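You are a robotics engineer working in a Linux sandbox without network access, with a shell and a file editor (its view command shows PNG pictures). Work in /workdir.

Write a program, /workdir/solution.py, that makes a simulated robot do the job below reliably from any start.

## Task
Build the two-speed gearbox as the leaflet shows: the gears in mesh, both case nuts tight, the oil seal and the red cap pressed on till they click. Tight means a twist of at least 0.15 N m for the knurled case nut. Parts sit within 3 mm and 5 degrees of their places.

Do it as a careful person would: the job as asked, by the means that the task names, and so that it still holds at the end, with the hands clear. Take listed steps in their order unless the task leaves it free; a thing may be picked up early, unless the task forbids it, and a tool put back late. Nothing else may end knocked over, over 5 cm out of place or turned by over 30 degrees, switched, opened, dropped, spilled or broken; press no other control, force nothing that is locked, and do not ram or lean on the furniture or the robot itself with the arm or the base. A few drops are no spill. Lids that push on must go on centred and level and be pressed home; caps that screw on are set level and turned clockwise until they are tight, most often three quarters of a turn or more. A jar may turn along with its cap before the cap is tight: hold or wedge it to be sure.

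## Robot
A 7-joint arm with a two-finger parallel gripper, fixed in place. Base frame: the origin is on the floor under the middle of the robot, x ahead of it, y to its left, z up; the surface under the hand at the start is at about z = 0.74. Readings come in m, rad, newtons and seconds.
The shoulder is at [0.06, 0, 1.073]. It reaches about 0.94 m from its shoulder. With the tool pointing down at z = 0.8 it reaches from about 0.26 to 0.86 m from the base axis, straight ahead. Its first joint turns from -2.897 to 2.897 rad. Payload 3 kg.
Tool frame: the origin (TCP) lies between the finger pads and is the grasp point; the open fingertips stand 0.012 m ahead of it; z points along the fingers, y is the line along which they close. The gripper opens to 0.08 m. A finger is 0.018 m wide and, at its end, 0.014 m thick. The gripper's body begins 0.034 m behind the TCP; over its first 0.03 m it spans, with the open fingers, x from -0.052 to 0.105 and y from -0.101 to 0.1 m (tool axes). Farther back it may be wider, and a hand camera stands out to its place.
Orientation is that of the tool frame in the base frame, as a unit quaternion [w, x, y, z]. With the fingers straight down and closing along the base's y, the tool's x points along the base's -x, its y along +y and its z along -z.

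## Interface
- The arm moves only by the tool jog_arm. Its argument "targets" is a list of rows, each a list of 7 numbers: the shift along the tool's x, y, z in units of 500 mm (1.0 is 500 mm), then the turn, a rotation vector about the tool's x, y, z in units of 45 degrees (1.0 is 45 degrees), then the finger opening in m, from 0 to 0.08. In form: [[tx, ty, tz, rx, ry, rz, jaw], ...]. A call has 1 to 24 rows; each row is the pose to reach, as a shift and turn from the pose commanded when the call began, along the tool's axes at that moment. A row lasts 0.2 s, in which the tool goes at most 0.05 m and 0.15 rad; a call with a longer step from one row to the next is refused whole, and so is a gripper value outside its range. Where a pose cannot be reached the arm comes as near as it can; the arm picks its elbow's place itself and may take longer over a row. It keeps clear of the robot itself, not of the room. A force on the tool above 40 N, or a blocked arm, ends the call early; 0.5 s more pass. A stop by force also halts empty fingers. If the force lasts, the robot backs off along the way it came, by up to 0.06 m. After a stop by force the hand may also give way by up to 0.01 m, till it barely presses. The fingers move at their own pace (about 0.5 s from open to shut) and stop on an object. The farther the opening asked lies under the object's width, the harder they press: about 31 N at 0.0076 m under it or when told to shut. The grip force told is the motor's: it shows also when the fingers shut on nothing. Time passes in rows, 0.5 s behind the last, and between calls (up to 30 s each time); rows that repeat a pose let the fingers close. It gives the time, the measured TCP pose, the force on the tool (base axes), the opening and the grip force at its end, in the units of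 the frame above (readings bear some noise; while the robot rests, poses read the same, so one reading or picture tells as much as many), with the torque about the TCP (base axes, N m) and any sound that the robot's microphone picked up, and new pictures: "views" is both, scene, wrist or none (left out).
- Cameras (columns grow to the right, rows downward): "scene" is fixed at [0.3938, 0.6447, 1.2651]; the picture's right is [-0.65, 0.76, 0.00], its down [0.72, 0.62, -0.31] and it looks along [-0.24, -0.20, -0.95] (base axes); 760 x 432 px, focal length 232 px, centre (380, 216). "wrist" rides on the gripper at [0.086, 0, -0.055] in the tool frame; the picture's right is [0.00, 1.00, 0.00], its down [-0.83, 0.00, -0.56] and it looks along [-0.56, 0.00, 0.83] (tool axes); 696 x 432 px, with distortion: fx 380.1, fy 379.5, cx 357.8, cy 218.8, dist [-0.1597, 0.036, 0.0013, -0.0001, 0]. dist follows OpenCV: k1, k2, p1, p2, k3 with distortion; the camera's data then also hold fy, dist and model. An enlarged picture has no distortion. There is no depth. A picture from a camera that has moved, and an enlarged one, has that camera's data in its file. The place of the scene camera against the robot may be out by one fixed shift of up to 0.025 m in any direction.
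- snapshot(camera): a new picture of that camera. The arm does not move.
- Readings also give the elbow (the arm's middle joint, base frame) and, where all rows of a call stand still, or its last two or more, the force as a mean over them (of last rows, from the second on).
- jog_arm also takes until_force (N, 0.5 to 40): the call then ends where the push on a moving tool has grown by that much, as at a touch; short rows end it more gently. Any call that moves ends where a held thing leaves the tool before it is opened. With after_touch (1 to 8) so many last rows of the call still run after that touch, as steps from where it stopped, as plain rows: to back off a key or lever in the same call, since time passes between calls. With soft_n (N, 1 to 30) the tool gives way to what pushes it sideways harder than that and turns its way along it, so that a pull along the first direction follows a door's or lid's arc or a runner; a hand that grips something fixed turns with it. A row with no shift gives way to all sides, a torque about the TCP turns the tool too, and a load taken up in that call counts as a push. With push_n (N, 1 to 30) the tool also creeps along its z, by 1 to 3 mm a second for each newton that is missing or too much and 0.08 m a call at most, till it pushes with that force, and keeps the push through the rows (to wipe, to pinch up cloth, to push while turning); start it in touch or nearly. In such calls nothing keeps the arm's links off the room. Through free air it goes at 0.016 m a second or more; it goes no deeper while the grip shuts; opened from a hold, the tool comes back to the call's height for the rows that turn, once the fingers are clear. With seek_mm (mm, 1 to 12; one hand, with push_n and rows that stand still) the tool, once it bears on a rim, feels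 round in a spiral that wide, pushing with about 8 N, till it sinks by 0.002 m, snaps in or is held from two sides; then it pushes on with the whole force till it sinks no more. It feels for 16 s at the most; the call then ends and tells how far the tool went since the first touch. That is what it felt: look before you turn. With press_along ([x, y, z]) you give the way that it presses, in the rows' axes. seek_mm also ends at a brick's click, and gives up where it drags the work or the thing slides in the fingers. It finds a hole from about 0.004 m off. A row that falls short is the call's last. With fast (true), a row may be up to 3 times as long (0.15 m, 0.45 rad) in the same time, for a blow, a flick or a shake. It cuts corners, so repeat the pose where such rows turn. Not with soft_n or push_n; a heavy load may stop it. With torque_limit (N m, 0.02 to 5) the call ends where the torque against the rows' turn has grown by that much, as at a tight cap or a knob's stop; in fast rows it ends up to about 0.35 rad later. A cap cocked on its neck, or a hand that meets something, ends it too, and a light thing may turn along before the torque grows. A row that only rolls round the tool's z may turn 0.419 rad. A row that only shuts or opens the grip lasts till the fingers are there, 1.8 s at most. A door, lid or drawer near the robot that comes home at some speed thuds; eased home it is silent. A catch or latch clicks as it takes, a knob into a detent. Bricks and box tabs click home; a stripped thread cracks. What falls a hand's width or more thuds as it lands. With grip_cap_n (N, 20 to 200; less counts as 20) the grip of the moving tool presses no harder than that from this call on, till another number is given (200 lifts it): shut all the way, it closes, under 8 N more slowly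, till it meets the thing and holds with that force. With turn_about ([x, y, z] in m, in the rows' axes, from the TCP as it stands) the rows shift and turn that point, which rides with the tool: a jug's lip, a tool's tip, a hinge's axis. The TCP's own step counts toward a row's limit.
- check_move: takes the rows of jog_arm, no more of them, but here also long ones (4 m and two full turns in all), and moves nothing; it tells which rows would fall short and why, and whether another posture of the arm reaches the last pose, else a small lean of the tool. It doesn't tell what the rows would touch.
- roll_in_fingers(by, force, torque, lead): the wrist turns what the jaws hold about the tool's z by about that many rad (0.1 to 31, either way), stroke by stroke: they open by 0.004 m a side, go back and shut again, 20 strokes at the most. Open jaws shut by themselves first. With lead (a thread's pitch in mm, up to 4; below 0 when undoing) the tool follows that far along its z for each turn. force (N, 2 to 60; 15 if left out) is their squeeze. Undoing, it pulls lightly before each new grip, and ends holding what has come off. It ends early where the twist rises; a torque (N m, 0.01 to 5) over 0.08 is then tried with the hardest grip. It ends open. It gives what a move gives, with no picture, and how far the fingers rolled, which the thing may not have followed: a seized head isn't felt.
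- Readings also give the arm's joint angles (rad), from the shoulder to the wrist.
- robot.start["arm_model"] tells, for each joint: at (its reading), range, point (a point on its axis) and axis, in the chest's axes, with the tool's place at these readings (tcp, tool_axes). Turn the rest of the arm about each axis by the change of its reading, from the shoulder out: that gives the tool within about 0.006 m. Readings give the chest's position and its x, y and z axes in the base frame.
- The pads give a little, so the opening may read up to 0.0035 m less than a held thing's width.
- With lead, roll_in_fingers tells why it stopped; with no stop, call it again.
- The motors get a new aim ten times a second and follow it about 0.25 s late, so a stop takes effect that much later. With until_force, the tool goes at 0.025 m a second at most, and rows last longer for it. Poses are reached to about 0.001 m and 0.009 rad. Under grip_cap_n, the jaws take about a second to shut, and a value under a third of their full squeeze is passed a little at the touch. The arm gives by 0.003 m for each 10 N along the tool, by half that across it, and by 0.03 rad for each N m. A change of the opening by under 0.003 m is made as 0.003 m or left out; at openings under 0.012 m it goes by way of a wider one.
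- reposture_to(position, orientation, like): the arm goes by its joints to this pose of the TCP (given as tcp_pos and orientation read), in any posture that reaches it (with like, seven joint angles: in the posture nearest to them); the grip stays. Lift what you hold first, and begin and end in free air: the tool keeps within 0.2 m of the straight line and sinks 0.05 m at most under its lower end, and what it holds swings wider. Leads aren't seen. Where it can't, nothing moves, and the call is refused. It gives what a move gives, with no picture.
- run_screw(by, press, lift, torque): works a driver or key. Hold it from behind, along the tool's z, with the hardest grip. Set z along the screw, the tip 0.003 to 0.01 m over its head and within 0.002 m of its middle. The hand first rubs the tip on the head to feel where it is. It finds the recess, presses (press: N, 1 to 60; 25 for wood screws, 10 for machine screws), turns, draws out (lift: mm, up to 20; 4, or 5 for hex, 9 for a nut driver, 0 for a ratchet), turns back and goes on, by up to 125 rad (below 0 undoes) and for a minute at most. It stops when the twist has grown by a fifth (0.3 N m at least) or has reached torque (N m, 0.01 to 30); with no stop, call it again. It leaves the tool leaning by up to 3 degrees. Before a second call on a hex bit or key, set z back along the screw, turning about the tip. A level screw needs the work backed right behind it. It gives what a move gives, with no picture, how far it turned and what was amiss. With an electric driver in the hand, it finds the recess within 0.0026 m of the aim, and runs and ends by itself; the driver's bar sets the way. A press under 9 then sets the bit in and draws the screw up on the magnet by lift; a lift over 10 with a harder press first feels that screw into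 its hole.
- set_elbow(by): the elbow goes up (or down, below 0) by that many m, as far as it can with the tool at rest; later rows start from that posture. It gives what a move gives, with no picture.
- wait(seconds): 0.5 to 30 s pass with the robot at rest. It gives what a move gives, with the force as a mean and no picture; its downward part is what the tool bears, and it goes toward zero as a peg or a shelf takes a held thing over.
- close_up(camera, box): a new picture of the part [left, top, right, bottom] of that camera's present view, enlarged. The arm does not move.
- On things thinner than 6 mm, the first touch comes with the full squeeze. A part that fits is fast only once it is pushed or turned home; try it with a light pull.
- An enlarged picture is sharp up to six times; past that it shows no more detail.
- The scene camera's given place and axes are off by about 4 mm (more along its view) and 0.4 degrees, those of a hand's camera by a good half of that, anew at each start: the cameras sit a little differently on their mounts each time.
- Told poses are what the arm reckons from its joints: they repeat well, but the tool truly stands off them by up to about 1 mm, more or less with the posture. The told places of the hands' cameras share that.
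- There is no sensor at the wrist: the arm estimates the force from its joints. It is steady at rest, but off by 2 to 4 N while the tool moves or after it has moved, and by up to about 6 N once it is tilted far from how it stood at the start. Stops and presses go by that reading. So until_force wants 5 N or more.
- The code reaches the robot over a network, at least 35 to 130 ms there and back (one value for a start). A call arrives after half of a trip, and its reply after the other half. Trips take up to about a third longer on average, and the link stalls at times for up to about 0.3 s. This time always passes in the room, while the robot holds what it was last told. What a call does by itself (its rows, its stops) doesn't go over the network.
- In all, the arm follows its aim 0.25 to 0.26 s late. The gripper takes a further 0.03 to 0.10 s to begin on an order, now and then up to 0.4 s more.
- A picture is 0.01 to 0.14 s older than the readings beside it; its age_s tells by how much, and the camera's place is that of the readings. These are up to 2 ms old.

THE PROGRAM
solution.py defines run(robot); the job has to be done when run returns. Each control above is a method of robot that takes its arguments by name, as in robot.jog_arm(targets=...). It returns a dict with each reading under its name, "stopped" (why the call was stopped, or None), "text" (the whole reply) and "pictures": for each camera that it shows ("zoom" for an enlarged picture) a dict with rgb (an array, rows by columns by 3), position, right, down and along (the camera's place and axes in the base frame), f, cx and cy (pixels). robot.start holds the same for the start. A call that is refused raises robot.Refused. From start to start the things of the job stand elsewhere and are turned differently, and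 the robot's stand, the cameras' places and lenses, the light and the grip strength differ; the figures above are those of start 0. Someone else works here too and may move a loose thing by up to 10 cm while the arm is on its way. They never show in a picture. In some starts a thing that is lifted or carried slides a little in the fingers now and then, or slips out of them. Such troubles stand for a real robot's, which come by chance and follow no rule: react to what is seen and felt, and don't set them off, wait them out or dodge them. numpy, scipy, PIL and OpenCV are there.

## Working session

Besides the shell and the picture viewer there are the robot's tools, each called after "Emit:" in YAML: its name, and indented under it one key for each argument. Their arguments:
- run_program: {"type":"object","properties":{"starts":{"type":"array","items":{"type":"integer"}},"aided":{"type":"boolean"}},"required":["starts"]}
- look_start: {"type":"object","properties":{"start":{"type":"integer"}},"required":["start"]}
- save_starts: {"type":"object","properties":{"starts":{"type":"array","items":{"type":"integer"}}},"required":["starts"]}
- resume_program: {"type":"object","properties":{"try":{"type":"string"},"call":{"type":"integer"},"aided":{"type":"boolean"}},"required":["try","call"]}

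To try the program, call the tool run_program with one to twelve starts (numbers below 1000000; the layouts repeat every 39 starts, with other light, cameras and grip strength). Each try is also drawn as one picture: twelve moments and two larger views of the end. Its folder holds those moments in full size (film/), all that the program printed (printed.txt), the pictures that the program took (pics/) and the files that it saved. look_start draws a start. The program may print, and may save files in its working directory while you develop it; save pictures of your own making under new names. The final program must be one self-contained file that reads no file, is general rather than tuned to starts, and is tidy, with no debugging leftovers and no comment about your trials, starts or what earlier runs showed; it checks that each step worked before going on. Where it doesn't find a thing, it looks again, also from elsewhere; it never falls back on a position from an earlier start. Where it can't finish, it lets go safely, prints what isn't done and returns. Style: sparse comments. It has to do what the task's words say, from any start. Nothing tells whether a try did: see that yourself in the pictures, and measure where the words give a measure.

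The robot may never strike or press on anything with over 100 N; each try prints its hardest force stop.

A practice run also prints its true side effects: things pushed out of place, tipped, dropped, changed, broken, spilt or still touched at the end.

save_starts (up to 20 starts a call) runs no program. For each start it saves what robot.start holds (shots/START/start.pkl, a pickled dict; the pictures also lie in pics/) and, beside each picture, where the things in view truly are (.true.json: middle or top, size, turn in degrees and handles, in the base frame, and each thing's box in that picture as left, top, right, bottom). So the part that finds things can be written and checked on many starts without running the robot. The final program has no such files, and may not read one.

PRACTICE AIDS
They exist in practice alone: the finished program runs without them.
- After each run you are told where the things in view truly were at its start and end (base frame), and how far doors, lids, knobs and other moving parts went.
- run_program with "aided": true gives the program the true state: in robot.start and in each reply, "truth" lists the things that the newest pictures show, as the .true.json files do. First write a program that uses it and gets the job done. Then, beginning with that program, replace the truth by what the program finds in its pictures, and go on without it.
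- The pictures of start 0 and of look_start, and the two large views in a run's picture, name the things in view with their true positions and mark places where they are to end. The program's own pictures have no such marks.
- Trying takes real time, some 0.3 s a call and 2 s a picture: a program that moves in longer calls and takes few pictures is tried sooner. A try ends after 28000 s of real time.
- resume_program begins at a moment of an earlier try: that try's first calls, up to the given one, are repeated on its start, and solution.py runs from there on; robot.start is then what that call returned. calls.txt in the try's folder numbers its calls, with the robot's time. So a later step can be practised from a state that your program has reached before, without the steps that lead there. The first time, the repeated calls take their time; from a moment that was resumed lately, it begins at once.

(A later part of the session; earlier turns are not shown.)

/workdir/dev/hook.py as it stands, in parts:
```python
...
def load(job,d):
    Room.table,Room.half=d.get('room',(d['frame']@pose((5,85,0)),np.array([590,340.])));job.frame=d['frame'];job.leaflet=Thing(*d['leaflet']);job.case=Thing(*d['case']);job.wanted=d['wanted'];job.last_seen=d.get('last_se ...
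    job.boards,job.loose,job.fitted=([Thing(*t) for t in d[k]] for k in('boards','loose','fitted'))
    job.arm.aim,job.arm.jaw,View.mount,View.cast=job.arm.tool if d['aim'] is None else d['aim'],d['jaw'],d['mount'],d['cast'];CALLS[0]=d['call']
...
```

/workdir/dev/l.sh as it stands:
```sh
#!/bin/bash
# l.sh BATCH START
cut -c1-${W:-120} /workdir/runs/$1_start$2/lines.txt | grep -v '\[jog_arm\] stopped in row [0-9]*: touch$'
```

```bash
cd /workdir; W=115 dev/l.sh 038 12 | sed -n '/state 15 /,/state 16/p' | grep -v "case#.* 0\.[4-9]" | head -24; python3 - <<'EOF'
import numpy as np
np.set_printoptions(precision=2,suppress=True,linewidth=150)
J=np.load('/workdir/runs/038_start37/joints.npy')
for r in J[(J[:,0]>=916)&(J[:,0]<=932)]: print(int(r[0]),r[1:8],(r[8:11]*1000).round())
import pickle
d=pickle.load(open('/workdir/runs/038_start37/state16.pkl','rb'))
s=pickle.load(open('/workdir/shots/0/start.pkl','rb'));print([j['range'] for j in s['arm_model']['joints']] if isinstance(s['arm_model'],dict) and 'joints' in s['arm_model'] else s['arm_model'])
EOF
W=115 dev/l.sh 038 4 | sed -n '2p;/state 16 /,/state 18/p' | grep -v "case#.* 0\.[4-9]" | head -50; sed -n '/^def take_stock/,$p' src/f_bench.py
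```

```text
621 ==== state 15 nut t=1118 cpu=246
623 inspect#151 nut 0.76 [-41.3 677.9 755.4] tilt 0
626 gripped nut 20.40 22 43.50
629   [jog_arm] EMULATED in row 16 of 18: the held thing left the tool | EMULATED in row 16 of 18: the held thing l
629 TROUBLE EMULATED in row 16 of 18: the held thing left the tool
637 fitted#153 nut 0.13 58.13 0.06 81.02 | -0.2 0.5 0.1
640 fitted#155 nut 0.11 58.06 -0.15 81.37 | 0.3 -0.1 0.1
643 fitted#157 nut 0.10 58.19 -0.00 81.40 | 0.1 0.1 0.4
645 spot 1 0 [] missing 1
655 rummage nut 0.19 [ 27.4 140.1  38. ] tilt 90
663 spot 4 0 [] missing 1
675 spot 6 0 [] missing 1
683 spot 4 0 [] missing 1
693 rummage nut 0.31 [  1.1 -57.4  62.1] tilt 89
695 inspect#158 nut -0.04 [262.1 568.6 803.3] tilt 90
707 spot 6 1 [('nut', 89)] missing 0
709 inspect#159 nut 0.32 [ 27.5 312.8 751.4] tilt 95
711 inspect#160 nut 0.72 [-28.1 402.3 751.6] tilt 140
713 inspect#161 nut 0.70 [-28.4 401.6 751.7] tilt 137
716 gripped nut 20.40 22 44.20
719 held#162 nut 0.45 -0.64 -2.39 9.38 | 21.5 6.1 0.2
719 TROUBLE there is no way to set the nut down
723 held#163 nut 0.51 0.16 0.16 1.70 | 2.3 -0.2 0.5
726 set down nut 0.24 54.56
916 [ 1.27  0.48 -0.55  2.31 -1.    0.24  2.02] [467. 352. 812.]
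918 [ 1.32  0.63 -0.62  2.26 -0.86  0.17  1.98] [485. 348. 780.]
919 [ 1.39  0.75 -0.68  2.25 -0.61  0.07  1.8 ] [498. 344. 757.]
920 [ 1.39  0.75 -0.68  2.25 -0.61  0.07  1.8 ] [498. 344. 757.]
921 [ 1.42  0.72 -0.71  2.27 -0.54  0.08  1.73] [498. 344. 772.]
922 [ 1.61  0.47 -0.41  2.29 -1.02  0.77 -0.37] [326. 422. 814.]
923 [ 1.61  0.5  -0.36  2.26 -1.02  0.82 -0.59] [311. 430. 805.]
925 [-0.17  0.58  0.26  2.11 -2.1  -0.27  2.02] [554. 181. 819.]
926 [ 0.14  0.64 -0.17  2.04 -1.83 -0.57  2.06] [576. 156. 824.]
927 [ 0.14  0.64 -0.17  2.04 -1.83 -0.57  2.06] [576. 156. 824.]
928 [ 0.14  0.64 -0.17  2.04 -1.83 -0.58  2.07] [576. 157. 825.]
929 [ 0.14  0.64 -0.17  2.04 -1.83 -0.58  2.07] [576. 157. 825.]
930 [ 0.14  0.64 -0.17  2.04 -1.83 -0.58  2.07] [576. 157. 825.]
931 [ 0.19  0.65 -0.22  1.99 -1.93 -0.57  2.09] [577. 152. 821.]
932 [ 0.19  0.65 -0.22  1.99 -1.93 -0.57  2.09] [577. 152. 821.]
{'at': [1.57464, 0.02147, 0.02932, 2.04169, 0.00017, 1.07739, 1.60308], 'range': [[-2.86234, 2.86234], [-1.72788, 1.72788], [-2.86234, 2.86234], [0.10472, 3.03687], [-2.86234, 2.86234], [-0.57596, 3.12414], [-3.64774, 2.07694]], 'point': [[0.06, 0.0, 0.0], [0.06, 0.0, 0.0], [0.06, 0.0068, 0.3159], [0.0572, 0.0892, 0.3142], [0.0446, 0.4664, 0.2053], [0.0446, 0.4664, 0.2053], [0.0416, 0.5544, 0.0984]], 'axis': [[0.0, 0.0, 1.0], [-1.0, -0.0039, 0.0], [-0.0001, 0.0214, 0.9998], [-0.9994, -0.0333, 0.0006], [-0.0296, 0.8807, -0.4727], [-0.9995, -0.0332, 0.0008], [-0.0008, 0.001, -1.0]], 'slides': [False, False, False, False, False, False, False], 'tcp': [0.0415, 0.5545, -0.0016], 'tool_axes': [[-1.0, -0.0008, 0.0008], [-0.0008, 1.0, 0.001], [-0.0008, 0.001, -1.0]]}
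drops [1, 7, 8, 14, 15, 18]
731 ==== state 16 nut t=1393 cpu=307
733 inspect#160 nut 0.68 [542.2 174.6 749. ] tilt 39
736 gripped nut 20.70 22 32.00
739 held#161 nut 0.71 -0.35 0.16 -0.42 | -0.0 -0.3 -0.2
742 set down nut 0.13 20.11
746 inspect#162 nut 0.65 [639.   19.5 755.4] tilt 0
749 gripped nut 21.20 22 32.00
751   [jog_arm] stopped in row 7: the held thing left the tool; the commanded pose is now the measured one | stoppe
751 TROUBLE stopped in row 7: the held thing left the tool; the commanded pose is now the measured one
758 untwist [ 0.23  0.    0.    2.41 -0.99  1.02 -1.13] [-0.05 -0.    0.26  2.5   0.    0.65 -1.82] [-0.03953031  0
761 fitted#164 nut 0.11 -57.93 0.04 81.26 | 0.1 -0.0 1.0
765 fitted#166 nut 0.14 -58.12 0.36 81.35 | -0.4 0.4 -0.3
768 fitted#168 nut 0.10 -57.86 0.03 81.45 | -0.3 0.1 0.6
770 spot 1 1 [('nut', 0)] missing 0
772 inspect#169 nut 0.64 [602.5 126.7 741.6] tilt 4
774 inspect#170 nut 0.68 [602.6 126.7 746.4] tilt 180
777 gripped nut 21.20 22 32.00
780 held#171 nut 0.63 0.13 0.19 0.41 | -0.1 0.3 -1.8
783 set down nut 179.63 5.15
787 inspect#172 nut 0.66 [638.   20.9 755.4] tilt 180
790 gripped nut 20.90 22 31.90
793 held#173 nut 0.65 0.05 0.12 0.43 | -0.2 -0.2 -0.4
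796 set down nut 179.85 0.41
800 inspect#174 nut 0.68 [638.6  20.5 755.4] tilt 180
803 gripped nut 20.70 22 31.70
806 held#175 nut 0.63 0.10 0.44 0.14 | -0.3 -0.2 0.3
809 set down nut 179.83 0.41
813 inspect#176 nut 0.59 [641.   22.9 748.9] tilt 174
816 push [-25.  10.   0.] 0.20 1.30 1.20
819 spot 1 1 [('nut', 0)] missing 0
821 inspect#177 nut 0.60 [619.3  28.  748.4] tilt 175
823 inspect#178 nut 0.73 [621.3  27.  745.5] tilt 179
823 TROUBLE there is no grip on the nut
827 inspect#179 nut 0.77 [621.7  26.9 743.8] tilt 179
827 TROUBLE there is no grip on the nut
831 inspect#180 nut 0.77 [621.6  26.6 743.7] tilt 179
831 TROUBLE there is no grip on the nut
835 inspect#181 nut 0.77 [621.6  26.7 743.9] tilt 180
835 TROUBLE there is no grip on the nut
839 inspect#182 nut 0.75 [621.6  26.7 743.6] tilt 179
839 TROUBLE there is no grip on the nut
843 inspect#183 nut 0.76 [621.7  26.6 743.5] tilt 179
843 TROUBLE there is no grip on the nut
FAILED the nut is not fitted
845 ==== state 17 seal t=1657 cpu=431
847 inspect#184 seal 0.77 [711.8 201.  749.1] tilt 34
849 inspect#185 seal 0.71 [711.9 200.8 749.2] tilt 36
853 push [ 0. 15.  0.] 1.90 0.50 2.90
857 spot 1 1 [('seal', 0)] missing 0
def take_stock(views, wanted, boards, taken, disproved):
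    """The wanted parts (names, with repeats) that the pictures show clear of the things taken."""
    found, guesses = [], []
    for leaning in (False, True):
        for name in sorted(set(wanted), key=lambda name: (-SHAPES[name].radius, -SHAPES[name].height)):
            seeds, tried = [(*blot, view) for view in views for blot in blots(view, name)], []
            for _, place, view in sorted(seeds, key=lambda seed: -seed[0]):
                if sum(thing.name == name for thing in found) >= wanted.count(name) or len(tried) >= 24:
                    break
                if any(covers(thing, place, 2) for thing in taken + found) or sum(norm(place - p) < 20 for p in tried) >= 2:
                    continue
                tried.append(place)
                score, thing = locate(name, view, place, 8 + 0.35 * SHAPES[name].extent, boards, leaning)
                if score > SURE:
                    found.append(thing)
                elif score > 0.2 and not any(wrong.name == name and covers(wrong, thing.middle, 5) for wrong in disproved):
                    guesses.append((score, thing))
    for _, guess in sorted(guesses, key=lambda pair: -pair[0]):
        if (sum(thing.name == guess.name for thing in found) < wanted.count(guess.name)
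                and not any(covers(thing, guess.middle, 2) for thing in taken + found)):
            found.append(guess)
    return found
```

```bash
cd /workdir && ls && wc -l src/*.py && cat mk.py final.py && cat dev/final.py && ls runs | tail -20
```

```text
bak
dev
final.py
mk.py
pics
runs
shots
solution.py
src
start0
t_truth.py
tools_montage.py
v
    94 src/a_geom.py
   171 src/b_shape.py
   127 src/c_parts.py
   192 src/d_arm.py
   240 src/e_view.py
   306 src/f_bench.py
    88 src/g_plan.py
   558 src/h_job.py
   321 src/i_build.py
  2097 total
# [DROPS=0,1,2 SPAN=.1,1] mk.py main LAST [state]
import sys,glob,pickle,os
main,last=sys.argv[1],int(sys.argv[2]);state=open(sys.argv[3],'rb').read() if len(sys.argv)>3 else None
if state: print('resume at call',pickle.loads(state)['call'])
extra='DROPS=[%s]\nSPAN=(%s)\n'%(os.environ.get('DROPS',''),os.environ.get('SPAN','.1,1'))
open('solution.py','w').write(''.join(open(f).read() for f in sorted(glob.glob('src/*.py')))+open('dev/hook.py').read()+extra+f'STATE={state!r}\nLAST={last}\n'+open(f'dev/{main}.py').read())
import glob,re,ast
text=''.join(open(f).read() for f in sorted(glob.glob('src/*.py')))+open('dev/final.py').read()
lines=text.splitlines(True)
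for node in sorted((n for n in ast.walk(ast.parse(text)) if isinstance(n,ast.Expr) and isinstance(n.value,ast.Call) and getattr(n.value.func,'id','')=='note'),key=lambda n:-n.lineno):
    del lines[node.lineno-1:node.end_lineno]
text=re.sub(r'except MISHAPS as trouble:\n(?!\s+print)','except MISHAPS:\n',''.join(lines))
open('solution.py','w').write(text.rstrip()+'\n');compile(text,'s','exec');print(len(text.splitlines()),'lines', 'note' in text)
def run(robot):
    job, todo = Builder(robot), list(SEATS)
    try:
        job.find_bench()
        while todo:
            job.fit_in(todo[0])
            todo.pop(0)
        print("The gearbox is built.")
    except MISHAPS as trouble:
        print(f"Stopped: {trouble}. Not fitted: {', '.join(seat.name for seat in todo)}.")
    job.withdraw()
035_start7
035_start9
036_start17
036_start18
036_start2
036_start28
036_start7
036_start9
037_start11
037_start14
037_start15
037_start20
037_start28
037_start7
038_start12
038_start24
038_start26
038_start37
038_start4
038_start5
```

```bash
cd /workdir && cat src/d_arm.py
```

```text
# ---------------------------------------------------------------- the arm

SHOULDER = np.array([60.0, 0.0, 1073.0])
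UPPER_ARM, FOREARM, TIP = 326.6, 392.8, 12.0
WRIST_RADIUS, WRIST_DEPTH = 115.0, 72.0
CAMERA_TILT = np.arctan2(0.5627, 0.8267)
CAMERA = pose([85.8, 0, -55.0], np.c_[[0, 1, 0], [-np.cos(CAMERA_TILT), 0, -np.sin(CAMERA_TILT)],
                                      [-np.sin(CAMERA_TILT), 0, np.cos(CAMERA_TILT)]])
FLIP = pose(rotation=np.diag([1.0, -1.0, -1.0]))
ROLL_RANGE = (-3.45, 1.88)
HAND_HULL = np.array([(x * u, y * v, z) for x, y, z in ((10, 55, TIP), (19, 101, -34), (19, 101, -100), (55, 55, -100), (55, 55, -260))
                      for u in (1, -1) for v in (1, -1)] + [(103, y, z) for y in (17, -17) for z in (-50, -100)])


def azimuth(point):
    return heading(np.asarray(point) - SHOULDER)


def hand(position, yaw, pitch=0.0):
    """Tool pose with the fingers down and the camera toward yaw; pitch lifts the camera's side."""
    return pose(position, (spin(yaw) @ FLIP)[:3, :3] @ rot([0, pitch, 0]))


def lean_and_yaw(T):
    lean = between(-UP, T[:3, 2])
    return rotvec(lean), heading(lean.T @ T[:3, 0])


def wrist_centre(T):
    flange = T[:3, 3] - 207 * T[:3, 2]
    return flange - 88 * unit(between(-UP, T[:3, 2]) @ direction(azimuth(flange)))


def wrist_hull(T):
    return wrist_centre(T) + WRIST_RADIUS * np.array([(1, 0, 0), (0, 1, 0), (-1, 0, 0), (0, -1, 0), (0, 0, 0)]) - WRIST_DEPTH * UP


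def wrist_roll(T):
    """About what the last joint reads at this tool pose."""
    middle = np.mean(ROLL_RANGE)
    return middle + wrap(azimuth(wrist_centre(T)) - lean_and_yaw(T)[1] + PI - middle)


class Room:
    """The table's outline, once it has been seen. Walls may stand at its ends and behind it."""
    table, half = np.eye(4), np.array([np.inf, np.inf])

    @classmethod
    def inset(cls, points):
        """How far the points keep within the table's outline."""
        return float((cls.half - np.abs(apply(inv(cls.table), points)[..., :2])).min())

    @classmethod
    def way_off(cls, T, margin):
        """The shift that keeps the hand and the wrist that far from the walls."""
        points = apply(inv(cls.table), np.vstack([apply(T, HAND_HULL), wrist_hull(T)]))
        right, back = np.maximum(0, points[:, :2].max(0) + margin - cls.half)
        left = max(0, margin - cls.half[0] - points[:, 0].min())
        return cls.table[:3, :3] @ (left - right, -back, 0)


def reachable(T, stretch=716.0):
    wrist = wrist_centre(T) - SHOULDER
    span, outward = norm(wrist), unit(wrist * (1, 1, 0))
    if not (240 < span < stretch and ROLL_RANGE[0] < wrist_roll(T) < ROLL_RANGE[1]):
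        return False
    if wrist[2] + SHOULDER[2] < TABLE + 125 or Room.way_off(T, 5).any():
        return False
    forearm = angle_between(wrist, UP) + np.arccos((span ** 2 + FOREARM ** 2 - UPPER_ARM ** 2) / (2 * span * FOREARM)) + 0.21
    return PI - np.arctan2(T[:3, 2] @ outward, -T[2, 2]) - forearm > -0.42


def aimed_at(point, distance, yaw, slant):
    """Tool pose whose camera, on the side yaw and slant from the vertical, looks at point."""
    T = hand((0, 0, 0), yaw, CAMERA_TILT - slant)
    camera = T @ CAMERA
    return shifted(T, point - camera[:3, 2] * distance - camera[:3, 3])


def upright_arm(T):
    """The tool pose shifted to where the upper arm stands upright."""
    for _ in range(3):
        T = shifted(T, SHOULDER + 380 * direction(azimuth(wrist_centre(T))) + 60 * UP - wrist_centre(T))
    return T


def sweep(a, b, step):
    """Poses from a to b that turn the wrist the way its joint allows."""
    (lean_a, yaw_a), (lean_b, yaw_b) = lean_and_yaw(a), lean_and_yaw(b)
    turn = wrap(azimuth(wrist_centre(b)) - azimuth(wrist_centre(a))) - wrist_roll(b) + wrist_roll(a)
    turn += wrap(yaw_b - yaw_a - turn)
    count = max(1, int(np.ceil(max(norm(b[:3, 3] - a[:3, 3]) / step, np.hypot(turn, norm(lean_b - lean_a)) / 0.13))))
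    return [pose(a[:3, 3] + f * (b[:3, 3] - a[:3, 3]), rot(lean_a + f * (lean_b - lean_a)) @ hand((0, 0, 0), yaw_a + f * turn)[:3, :3])
            for f in np.arange(count + 1) / count]


def steps_between(a, b, step):
    count = int(np.ceil(max(norm(b[:3, 3] - a[:3, 3]) / step, norm(rotvec(inv(a) @ b)) / 0.14, 1) - 1e-6))
    return [blend(a, b, k / count) for k in range(1, count + 1)]


class Trouble(Exception):
    """A step did not go as planned."""


MISHAPS = (Trouble, ValueError, IndexError, cv2.error)


class Arm:
    """Moves the tool to poses in the base frame, keeping track of the commanded pose."""

    def __init__(self, robot):
        self.robot, self.reply = robot, robot.start
        self.aim, self.jaw = self.tool, 80.0
        self.clicked = self.dropped = False

    @property
    def tool(self):
        w, x, y, z = self.reply["orientation"]
        return pose(1000 * np.array(self.reply["tcp_pos"]), Rotation.from_quat([x, y, z, w]).as_matrix())

    @property
    def width(self):
        return 1000 * self.reply["grip_width"]

    @property
    def lag(self):
        return self.aim[:3, 3] - self.tool[:3, 3]

    def rows(self, poses, jaws):
        steps = [inv(self.aim) @ T for T in poses]
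        return [[*map(float, s[:3, 3] / 500), *map(float, rotvec(s) / (PI / 4)), float(np.clip(jaw / 1000, 0, 0.08))]
                for s, jaw in zip(steps, jaws)]

    def send(self, poses, pressing=False, jaws=None, **options):
        """One call through the poses; tells whether it got to the last."""
        line = [self.aim] + list(poses)
        try:
            self.reply = self.robot.jog_arm(targets=self.rows(poses, jaws or [self.jaw] * len(poses)), **options)
        except self.robot.Refused as refusal:
            raise Trouble(f"a move was refused ({refusal})") from refusal
        here, text = self.tool, self.reply["text"]
        self.clicked |= any("heard" in words and ("snap" in words or "click" in words) for words in text.splitlines())
        self.dropped |= "left the tool" in text
        if "on the row's line" in text:
            fine = [blend(a, b, f) for a, b in zip(line, line[1:]) for f in np.linspace(0, 1, 21)]
            self.aim = min(fine, key=lambda T: apart(T, here))
        elif self.reply["stopped"] or "out of reach" in text:
            self.aim = here
        else:
            self.aim = poses[-1]
            if not pressing:
                self.catch_up()
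        return not self.reply["stopped"] and ("out of reach" not in text or apart(here, poses[-1]) < 3)

    def catch_up(self):
        """A lag beyond the arm's own slack means that the commanded pose is misjudged."""
        shift, turn = -self.lag, rotvec(self.tool @ inv(self.aim))
        shift *= max(0.0, 1 - 1.0 / (norm(shift) + 1e-9))
        turn *= max(0.0, 1 - 0.010 / (norm(turn) + 1e-9))
        self.aim = pose(self.aim[:3, 3] + shift, rot(turn) @ self.aim[:3, :3])

    def follow(self, poses, step=48.0, rest=1, **options):
        """Goes through the poses in rows of at most that step; tells whether it got to the last."""
        poses, misses = poses + poses[-1:] * rest, 0
        while True:
            poses = [T for a, b in zip([self.aim] + poses, poses) for T in steps_between(a, b, step)]
            count = min(len(poses), 24)
            count = next((k for k in range(count) if norm(rotvec(inv(self.aim) @ poses[k])) > 2.9), count)
            arrived = self.send(poses[:count], **options)
            poses, misses = poses[count:], misses + (not arrived)
            if not poses or self.reply["stopped"] or misses > 1:
                return arrived and not poses

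    @property
    def twisted(self):
        return abs(self.reply["joint angles"][2]) > 1.3

    def untwist(self):
        """Turns the upper arm back about its own length; while it stands upright, the tool hardly moves."""
        like, (x, y, z, w) = list(self.reply["joint angles"]), Rotation.from_matrix(self.aim[:3, :3]).as_quat()
        like[:3] = float(wrap(like[0] + like[2])), 0.0, 0.0
        with contextlib.suppress(self.robot.Refused):
            self.reply = self.robot.reposture_to(position=list(self.aim[:3, 3] / 1000), orientation=[w, x, y, z], like=like)
            self.catch_up()
        note("untwist", np.round(like, 2), np.round(self.reply["joint angles"], 2), self.lag)

    def grip(self, opening):
        self.jaw, self.dropped = opening, False
        self.send([self.aim], pressing=True)
```

```bash
cd /workdir && sed -n 1,290p src/h_job.py
```

```text
# ---------------------------------------------------------------- handling things

HOVER, STEEPEST, SHOVE = 72.0, 0.88, 34.0
OVER_ALL = TABLE + 130


class Bench:
    """What the robot knows of the bench, and how it looks at, fetches and puts down the parts there."""

    def __init__(self, robot):
        self.robot, self.arm = robot, Arm(robot)
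        self.frame = self.leaflet = self.case = self.held = self.grip = None
        self.boards, self.loose, self.fitted, self.disproved, self.unreached = [], [], [], [], []
        self.wanted = [name for name, kind in KINDS.items() for _ in range(kind.count)]
        self.last_seen, self.chance, self.daring, self.shoved = {}, np.random.default_rng(0), 0.0, False

    def gearbox(self):
        return [self.case] + [Thing(part.name, self.case.pose @ part.pose) for part in self.fitted] if self.case else []

    def things(self, but=None):
        return [thing for thing in self.boards + [self.leaflet] + self.gearbox() + self.loose if thing and thing is not but]

    def carried(self, tool=None):
        return Thing(self.held.name, (self.arm.tool if tool is None else tool) @ self.held.pose)

    def missing(self):
        """The wanted parts whose whereabouts are unknown."""
        names = list(self.wanted)
        for part in self.loose + [self.held] * bool(self.held):
            names.remove(part.name)
        return names

    def forget(self, place, radius):
        for part in [part for part in self.loose if norm((part.middle - place)[:2]) <= radius]:
            self.loose.remove(part)
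            self.last_seen[part.name] = part.middle

    # ---- moving

    def move(self, *poses, **options):
        if not self.arm.follow(list(poses), **options):
            self.unreached += [] if self.arm.dropped else [poses[-1]]
            raise Trouble(self.arm.reply["stopped"] or "a pose is out of reach")

    def aloft(self, T):
        """A tool pose, raised if need be so that the hand and its load pass over what may stand there."""
        points = np.vstack([apply(T, hand_boxes(80)[2]), wrist_hull(T)] + ([self.carried(T).skin] if self.held else []))
        tops = [BOARD + 10 + SHAPES[name].height for name in self.missing()] + [part.skin[:, 2].max() for part in self.loose]
        away = np.linalg.norm(points[:, :2] - self.case.pose[:2, 3], axis=1) if self.case else np.zeros(len(points))
        level = np.interp(away, (85, 150), (OVER_ALL, 14 + max(tops + [BOARD + 25])))
        return shifted(T, max(0.0, (level - points[:, 2]).max()) * UP)

    def travel(self, goal, opening=None):
        """To a pose in free air, with the arm untwisted first: it is less exact and less free when twisted."""
        if self.arm.twisted and norm(goal[:3, 3] - self.arm.aim[:3, 3]) > 30:
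            self.fly(self.aloft(upright_arm(self.arm.aim)), opening)
            self.arm.untwist()
        self.fly(goal, opening)

    def fly(self, goal, opening):
        """Over everything on the way."""
        start = self.arm.aim
        close = norm(goal[:2, 3] - start[:2, 3]) < 20 and norm(rotvec(inv(start) @ goal)) < 0.3
        if opening is not None and opening != self.arm.jaw:
            if self.aloft(start)[2, 3] > start[2, 3] + 1:
                self.move(self.aloft(start), rest=0)
            start, self.arm.jaw = self.arm.aim, opening
        if close:
            return self.move(goal, step=30)
        step = 34.0 if self.held else 46.0
        way, inner = [], min(390.0, *(norm((T[:3, 3] - SHOULDER)[:2]) for T in (start, goal)))
        for T in sweep(start, goal, step - 4):
            T = self.aloft(shifted(T, max(0.0, inner - norm((T[:3, 3] - SHOULDER)[:2])) * direction(azimuth(T[:3, 3]))))
            T = shifted(T, Room.way_off(T, 25) * bool(way))
            while self.leaflet and way and clearance(T, 80, [self.leaflet]) < 0:
                T = shifted(T, 10 * self.leaflet.pose[:3, 2])
            way.append(T)
        self.move(*way, goal, step=step)

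    def viewpoint(self, point, distance, slant, yaw=None):
        """A reachable, clear pose that looks at a point, about as asked."""
        options, roll = [], wrist_roll(self.arm.aim)
        for turn, lean in itertools.product(np.arange(24) * PI / 12, np.arange(0, 1.2, 0.1)):
            T = aimed_at(point, distance, turn, lean)
            if reachable(T, 695):
                effort = 0.2 * abs(wrist_roll(T) - roll) if yaw is None else abs(wrap(turn - yaw))
                options.append((3 * abs(lean - slant) + effort + self.doubt(T), T))
        for _, T in sorted(options, key=lambda option: option[0]):
            if clearance(T, 80, self.things(), 12) >= 12:
                return T
        raise Trouble("there is no place to look from")

    def doubt(self, T):
        """A cost for poses like those that the arm has failed to get to."""
        return sum(3.0 for U in self.unreached if norm(T[:3, 3] - U[:3, 3]) < 100 and norm(rotvec(inv(T) @ U)) < 0.35)

    # ---- looking

    def picture(self, point=None, half=0.0):
        """An enlarged wrist picture that shows half millimetres to each side of a point; the whole view without one."""
        box = [0, 0, 696, 432]
        if point is not None:
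            x, y, z = apply(inv(self.arm.tool @ CAMERA @ View.mount), point)
            centre = np.array([x, y]) / z
            centre = (358, 219) + 380 * centre * (1 - 0.16 * min(centre @ centre, 1) + 0.036 * min(centre @ centre, 1) ** 2)
            size = np.array([696, 432]) * np.clip(2 * 380 * half / z / 432, 1 / 6, 1)
            corner = np.clip(centre - size / 2, 0, (696, 432) - size)
            box = [int(v) for v in np.r_[corner, corner + size]]
        return View(self.robot.close_up(camera="wrist", box=box)["pictures"]["zoom"], self.arm.tool, self.arm.width)

    def look_round(self):
        """Finds the boards, the leaflet and the case, and learns where the camera sits on the hand."""
        green, places = plan_view([View(self.robot.start["pictures"]["scene"])], lambda view: view.tint("table"), TABLE)
        toward = azimuth(np.median(places[green > 0.6], 0) if (green > 0.6).any() else self.arm.tool[:3, 3])
        toward += 0.2 * self.daring * self.chance.uniform(-1, 1)
        views, bench = [], None
        for turns in ((0.35, -0.35), (0.0,), (-0.8, 0.8)):
            for turn in turns:
                self.travel(hand(SHOULDER + 450 * direction(toward + turn) + 127 * UP, toward + turn + PI, 0.22))
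                views.append(self.picture())
            if bench := read_bench(views):
                break
        else:
            raise Trouble("the bench is not to be seen")
        self.frame, self.boards, self.leaflet, near = bench
        self.travel(self.viewpoint(near + 30 * UP, 330, 0.1, azimuth(near) + PI))
        self.case = Thing("case", find_case(self.picture(near + 30 * UP, 125), near))
        views, middle = [], self.case.middle
        for turn, slant, distance in ((-1.3, 0.7, 220), (0, 0.2, 250), (1.4, 0.75, 290), (3, 0.5, 230)):
            self.travel(self.viewpoint(middle, distance, slant, azimuth(middle) + PI + turn))
            views.append(self.picture(middle, 80))
        self.case.pose = calibrate(self.case.shape, self.case.pose, views)
        score = support(self.case.shape, self.case.pose, views)
        note("calibrated", score, View.mount)
        if score < 0.4:
            self.case, View.mount = None, np.eye(4)
            raise Trouble("the case is not to be seen")
        views = self.survey(self.tiles(-60))
        for board in self.boards:
            board.pose = fit(SHAPES["board"], board.pose, views, (5, 3, 1.5), (3, 3, 0.3, 0.002, 0.002, 0.01))
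        self.spot(views)

    def survey(self, places, slant=0.0):
        """Pictures from above of the places."""
        views = []
        for place in places:
            self.travel(self.viewpoint(place, 390, slant), 80)
            views.append(self.picture(place, 122))
        return views

    def tiles(self, margin):
        corners = np.vstack([apply(inv(self.frame) @ board.pose, board.shape.points) for board in self.boards])
        low, high = corners.min(0)[:2] - margin, corners.max(0)[:2] + margin
        columns, rows = (np.linspace(a, b, 2 + int((b - a) / 225)) for a, b in zip(low, high))
        return [apply(self.frame, (x, y, 5)) for k, x in enumerate(columns) for y in rows[::1 - 2 * (k % 2)]]

    def spot(self, views):
        """Adds the missing parts that the pictures seem to show on the bench to the loose ones, and returns them."""
        found = take_stock(views, self.missing(), self.boards, [self.leaflet, self.case] + self.loose, self.disproved)
        note("spot", len(views), len(found), [(t.name, int(np.degrees(tilt(t.pose)))) for t in found if tilt(t.pose) > .05 or len(found) < 6], "missing", len(self.missing()) - len(found))
        self.loose += found
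        return found

    def spot_on_gearbox(self, name):
        views, middle, side = [], self.case.middle, self.chance.uniform(-PI, PI)
        for turn, slant in ((0, 0.25), (PI, 0.25), (PI / 2, 0.6), (-PI / 2, 0.6)):
            self.travel(self.viewpoint(middle, 330, slant, side + turn), 80)
            views.append(self.picture(middle, 100))
        score, part = rummage(name, views, self.gearbox())
        note("rummage", name, score, views, part)
        self.loose += [part] * (score > LIKELY)
        return [part] * (score > LIKELY)

    def sightings(self, name):
        """Looks for a part ever more widely; yields what may be it."""
        rounds = [(places[k:k + 6], slant) for margin, slant in ((-60, 0.2), (40, 0.35), (130, 0.1))
                  for places in [self.tiles(margin)] for k in range(0, len(places), 6)]
        gearbox_after = [2, len(rounds)]
        if name in self.last_seen:
            near = np.r_[self.last_seen[name][:2], BOARD]
            rounds = [([near], 0.0), ([near + 110 * direction(k * PI / 2) for k in range(4)], 0.0)] + rounds
            gearbox_after = [1] * (norm((near - self.case.middle)[:2]) < 170) + [4, len(rounds)]
        for number, (places, slant) in enumerate(rounds, 1):
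            views = self.survey(places, slant)
            for _ in range(3):
                found = [part for part in self.spot(views) if part.name == name]
                yield from found
                if not found:
                    break
            if number in gearbox_after:
                yield from self.spot_on_gearbox(name)

    def find(self, name):
        """A loose part of that name; any that is missing is looked for."""
        before = dict(self.last_seen)
        for part in self.sightings(name) if name in self.missing() else ():
            self.travel(self.viewpoint(part.middle, 190, 0.3), 80)
            if not self.inspect(part):
                self.last_seen.update(before)
            elif name not in self.missing():
                break
        known = [part for part in self.loose if part.name == name]
        if not known:
            raise Trouble(f"the {name} is not to be found")
        return min(known, key=lambda part: tilt(part.pose) - 9 * covers(self.case, part.middle, 0) + (0.1 + self.daring) * self.chance.random())

    def inspect(self, part):
        """Measures a loose part from close by; a part that isn't there is forgotten."""
        view = self.picture(part.middle, part.shape.extent + 16)
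        if covers(self.case, part.middle, 0):
            best = Thing(part.name, fit(part.shape, part.pose, [view], (2, 1.5, 1, 0.7), (1.5, 1.5, 1, 0.05, 0.05, 0.1), blockers=self.gearbox()))
            score = presence(best, [view], self.gearbox()) - 0.1
        else:
            score, best = recognise(part, view, self.boards, look_alikes(part.name, self.wanted))
        note("inspect", best.name, score, view, best)
        if score > LIKELY and best.name == part.name:
            part.pose = with_bore(best, view).pose
            return True
        self.disproved.append(part)
        self.forget(part.middle, 0)
        if best.name != part.name:
            for mistaken in [thing for thing in self.loose if thing.name == best.name]:
                self.forget(mistaken.middle, 0)
            self.loose.append(best)
        return False

    def inspect_case(self, radius=20.0, expected=()):
        """Measures the case anew from where the hand is; tells whether it shows."""
        shape, old = self.case.shape, pose((*self.case.pose[:2, 3], TABLE), spin(heading(self.case.pose[:3, 0])))
        view = self.picture(apply(old, (0, 0, 40)), 55 + radius)
        load = [self.carried(view.tool)] if self.held else []

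        def fitted(T):
            blockers = [Thing(part.name, T @ part.pose) for part in [*self.fitted, *expected]] + load
            T = fit(shape, T, [view], (3, 2, 1.2, 0.8, 0.6), (3, 3, 0.4, 0.001, 0.001, 0.03), blockers=blockers)
            return support(shape, T, [view], blockers), T

        found = [fitted(old)]
        if found[0][0] < 0.5:
            turns = [old @ spin(turn) for turn in np.arange(-radius, radius + 1, 10) / 200]
            found += [fitted(T) for T in search(view, shape, ("grey", "blue"), turns, radius)[:3]]
        score, T = max(found, key=lambda pair: pair[0])
        note("case", "", score, view, Thing(self.case.name, T), inv(old) @ T)
        if score > 0.38:
            self.case.pose = T
        return score > 0.38

    def holding(self):
        return not self.arm.dropped and abs(self.arm.width - self.grip.width + 1) < 4.5

    def inspect_held(self):
        """Measures how the part sits in the fingers."""
        name, shape = self.held.name, self.held.shape
        if not self.holding():
            raise Trouble(f"the {name} is not in the fingers")
        part = self.carried()
        view = self.picture(part.middle if shape.radius < 50 else None, shape.extent + 6)
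        score, part = in_fingers(self.held, view)
        note("held", name, score, view, part, inv(self.held.pose) @ inv(view.tool) @ part.pose)
        if score < 0.45:
            raise Trouble(f"the {name} sits badly in the fingers")
        self.held.pose = inv(view.tool) @ (end_for_end(part) if wrong_end(part, view) > 0 else with_bore(part, view).pose)

    # ---- taking and leaving

    def best_grip(self, part, grips, worth):
        """The best of the grips that is clear and of use; worth gives a grip's further cost and purpose, or None."""
        things, options = self.things(but=part), []
        roll, under = wrist_roll(self.arm.aim), apply(inv(self.arm.aim), part.middle)
        hovering = norm(under[:2]) < 15 + 1.2 * part.shape.radius * (part.shape.radius > 50) and under[2] < HOVER + 40
        for grip in grips:
            tool = part.pose @ grip.local
            grip.cost += 0.12 * abs(wrist_roll(tool) - roll) + self.doubt(tool)
            grip.cost += 1.5 * (norm(rotvec(inv(tool) @ self.arm.aim)) > 0.28) if hovering else self.daring * self.chance.random()
        for grip in sorted(grips, key=lambda grip: grip.cost):
            if options and grip.cost > min(option[0] for option in options):
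                break
            if (grip := with_opening(grip, part, things, self.boards)) and (use := worth(grip)):
                options.append((grip.cost + use[0], grip, use[1]))
        return min(options, key=lambda option: option[0])[1:] if options else None

    def straight_grip(self, part, worth):
        """The best grip along a part's axis, or failing that at a slight slant to it."""
        kind = KINDS[part.name]
        for slant in (0.0, 0.09, 0.2)[:(part.shape.radius < 20) * 2 + 1] if tilt(part.pose) < 0.8 else ():
            heights = {kind.tip + TIP + rise * slant for rise in (4, 8)}
            if plan := self.best_grip(part, list(grips_on(part, self.boards, {slant, -slant}, heights)), worth):
                return plan
        return None
```

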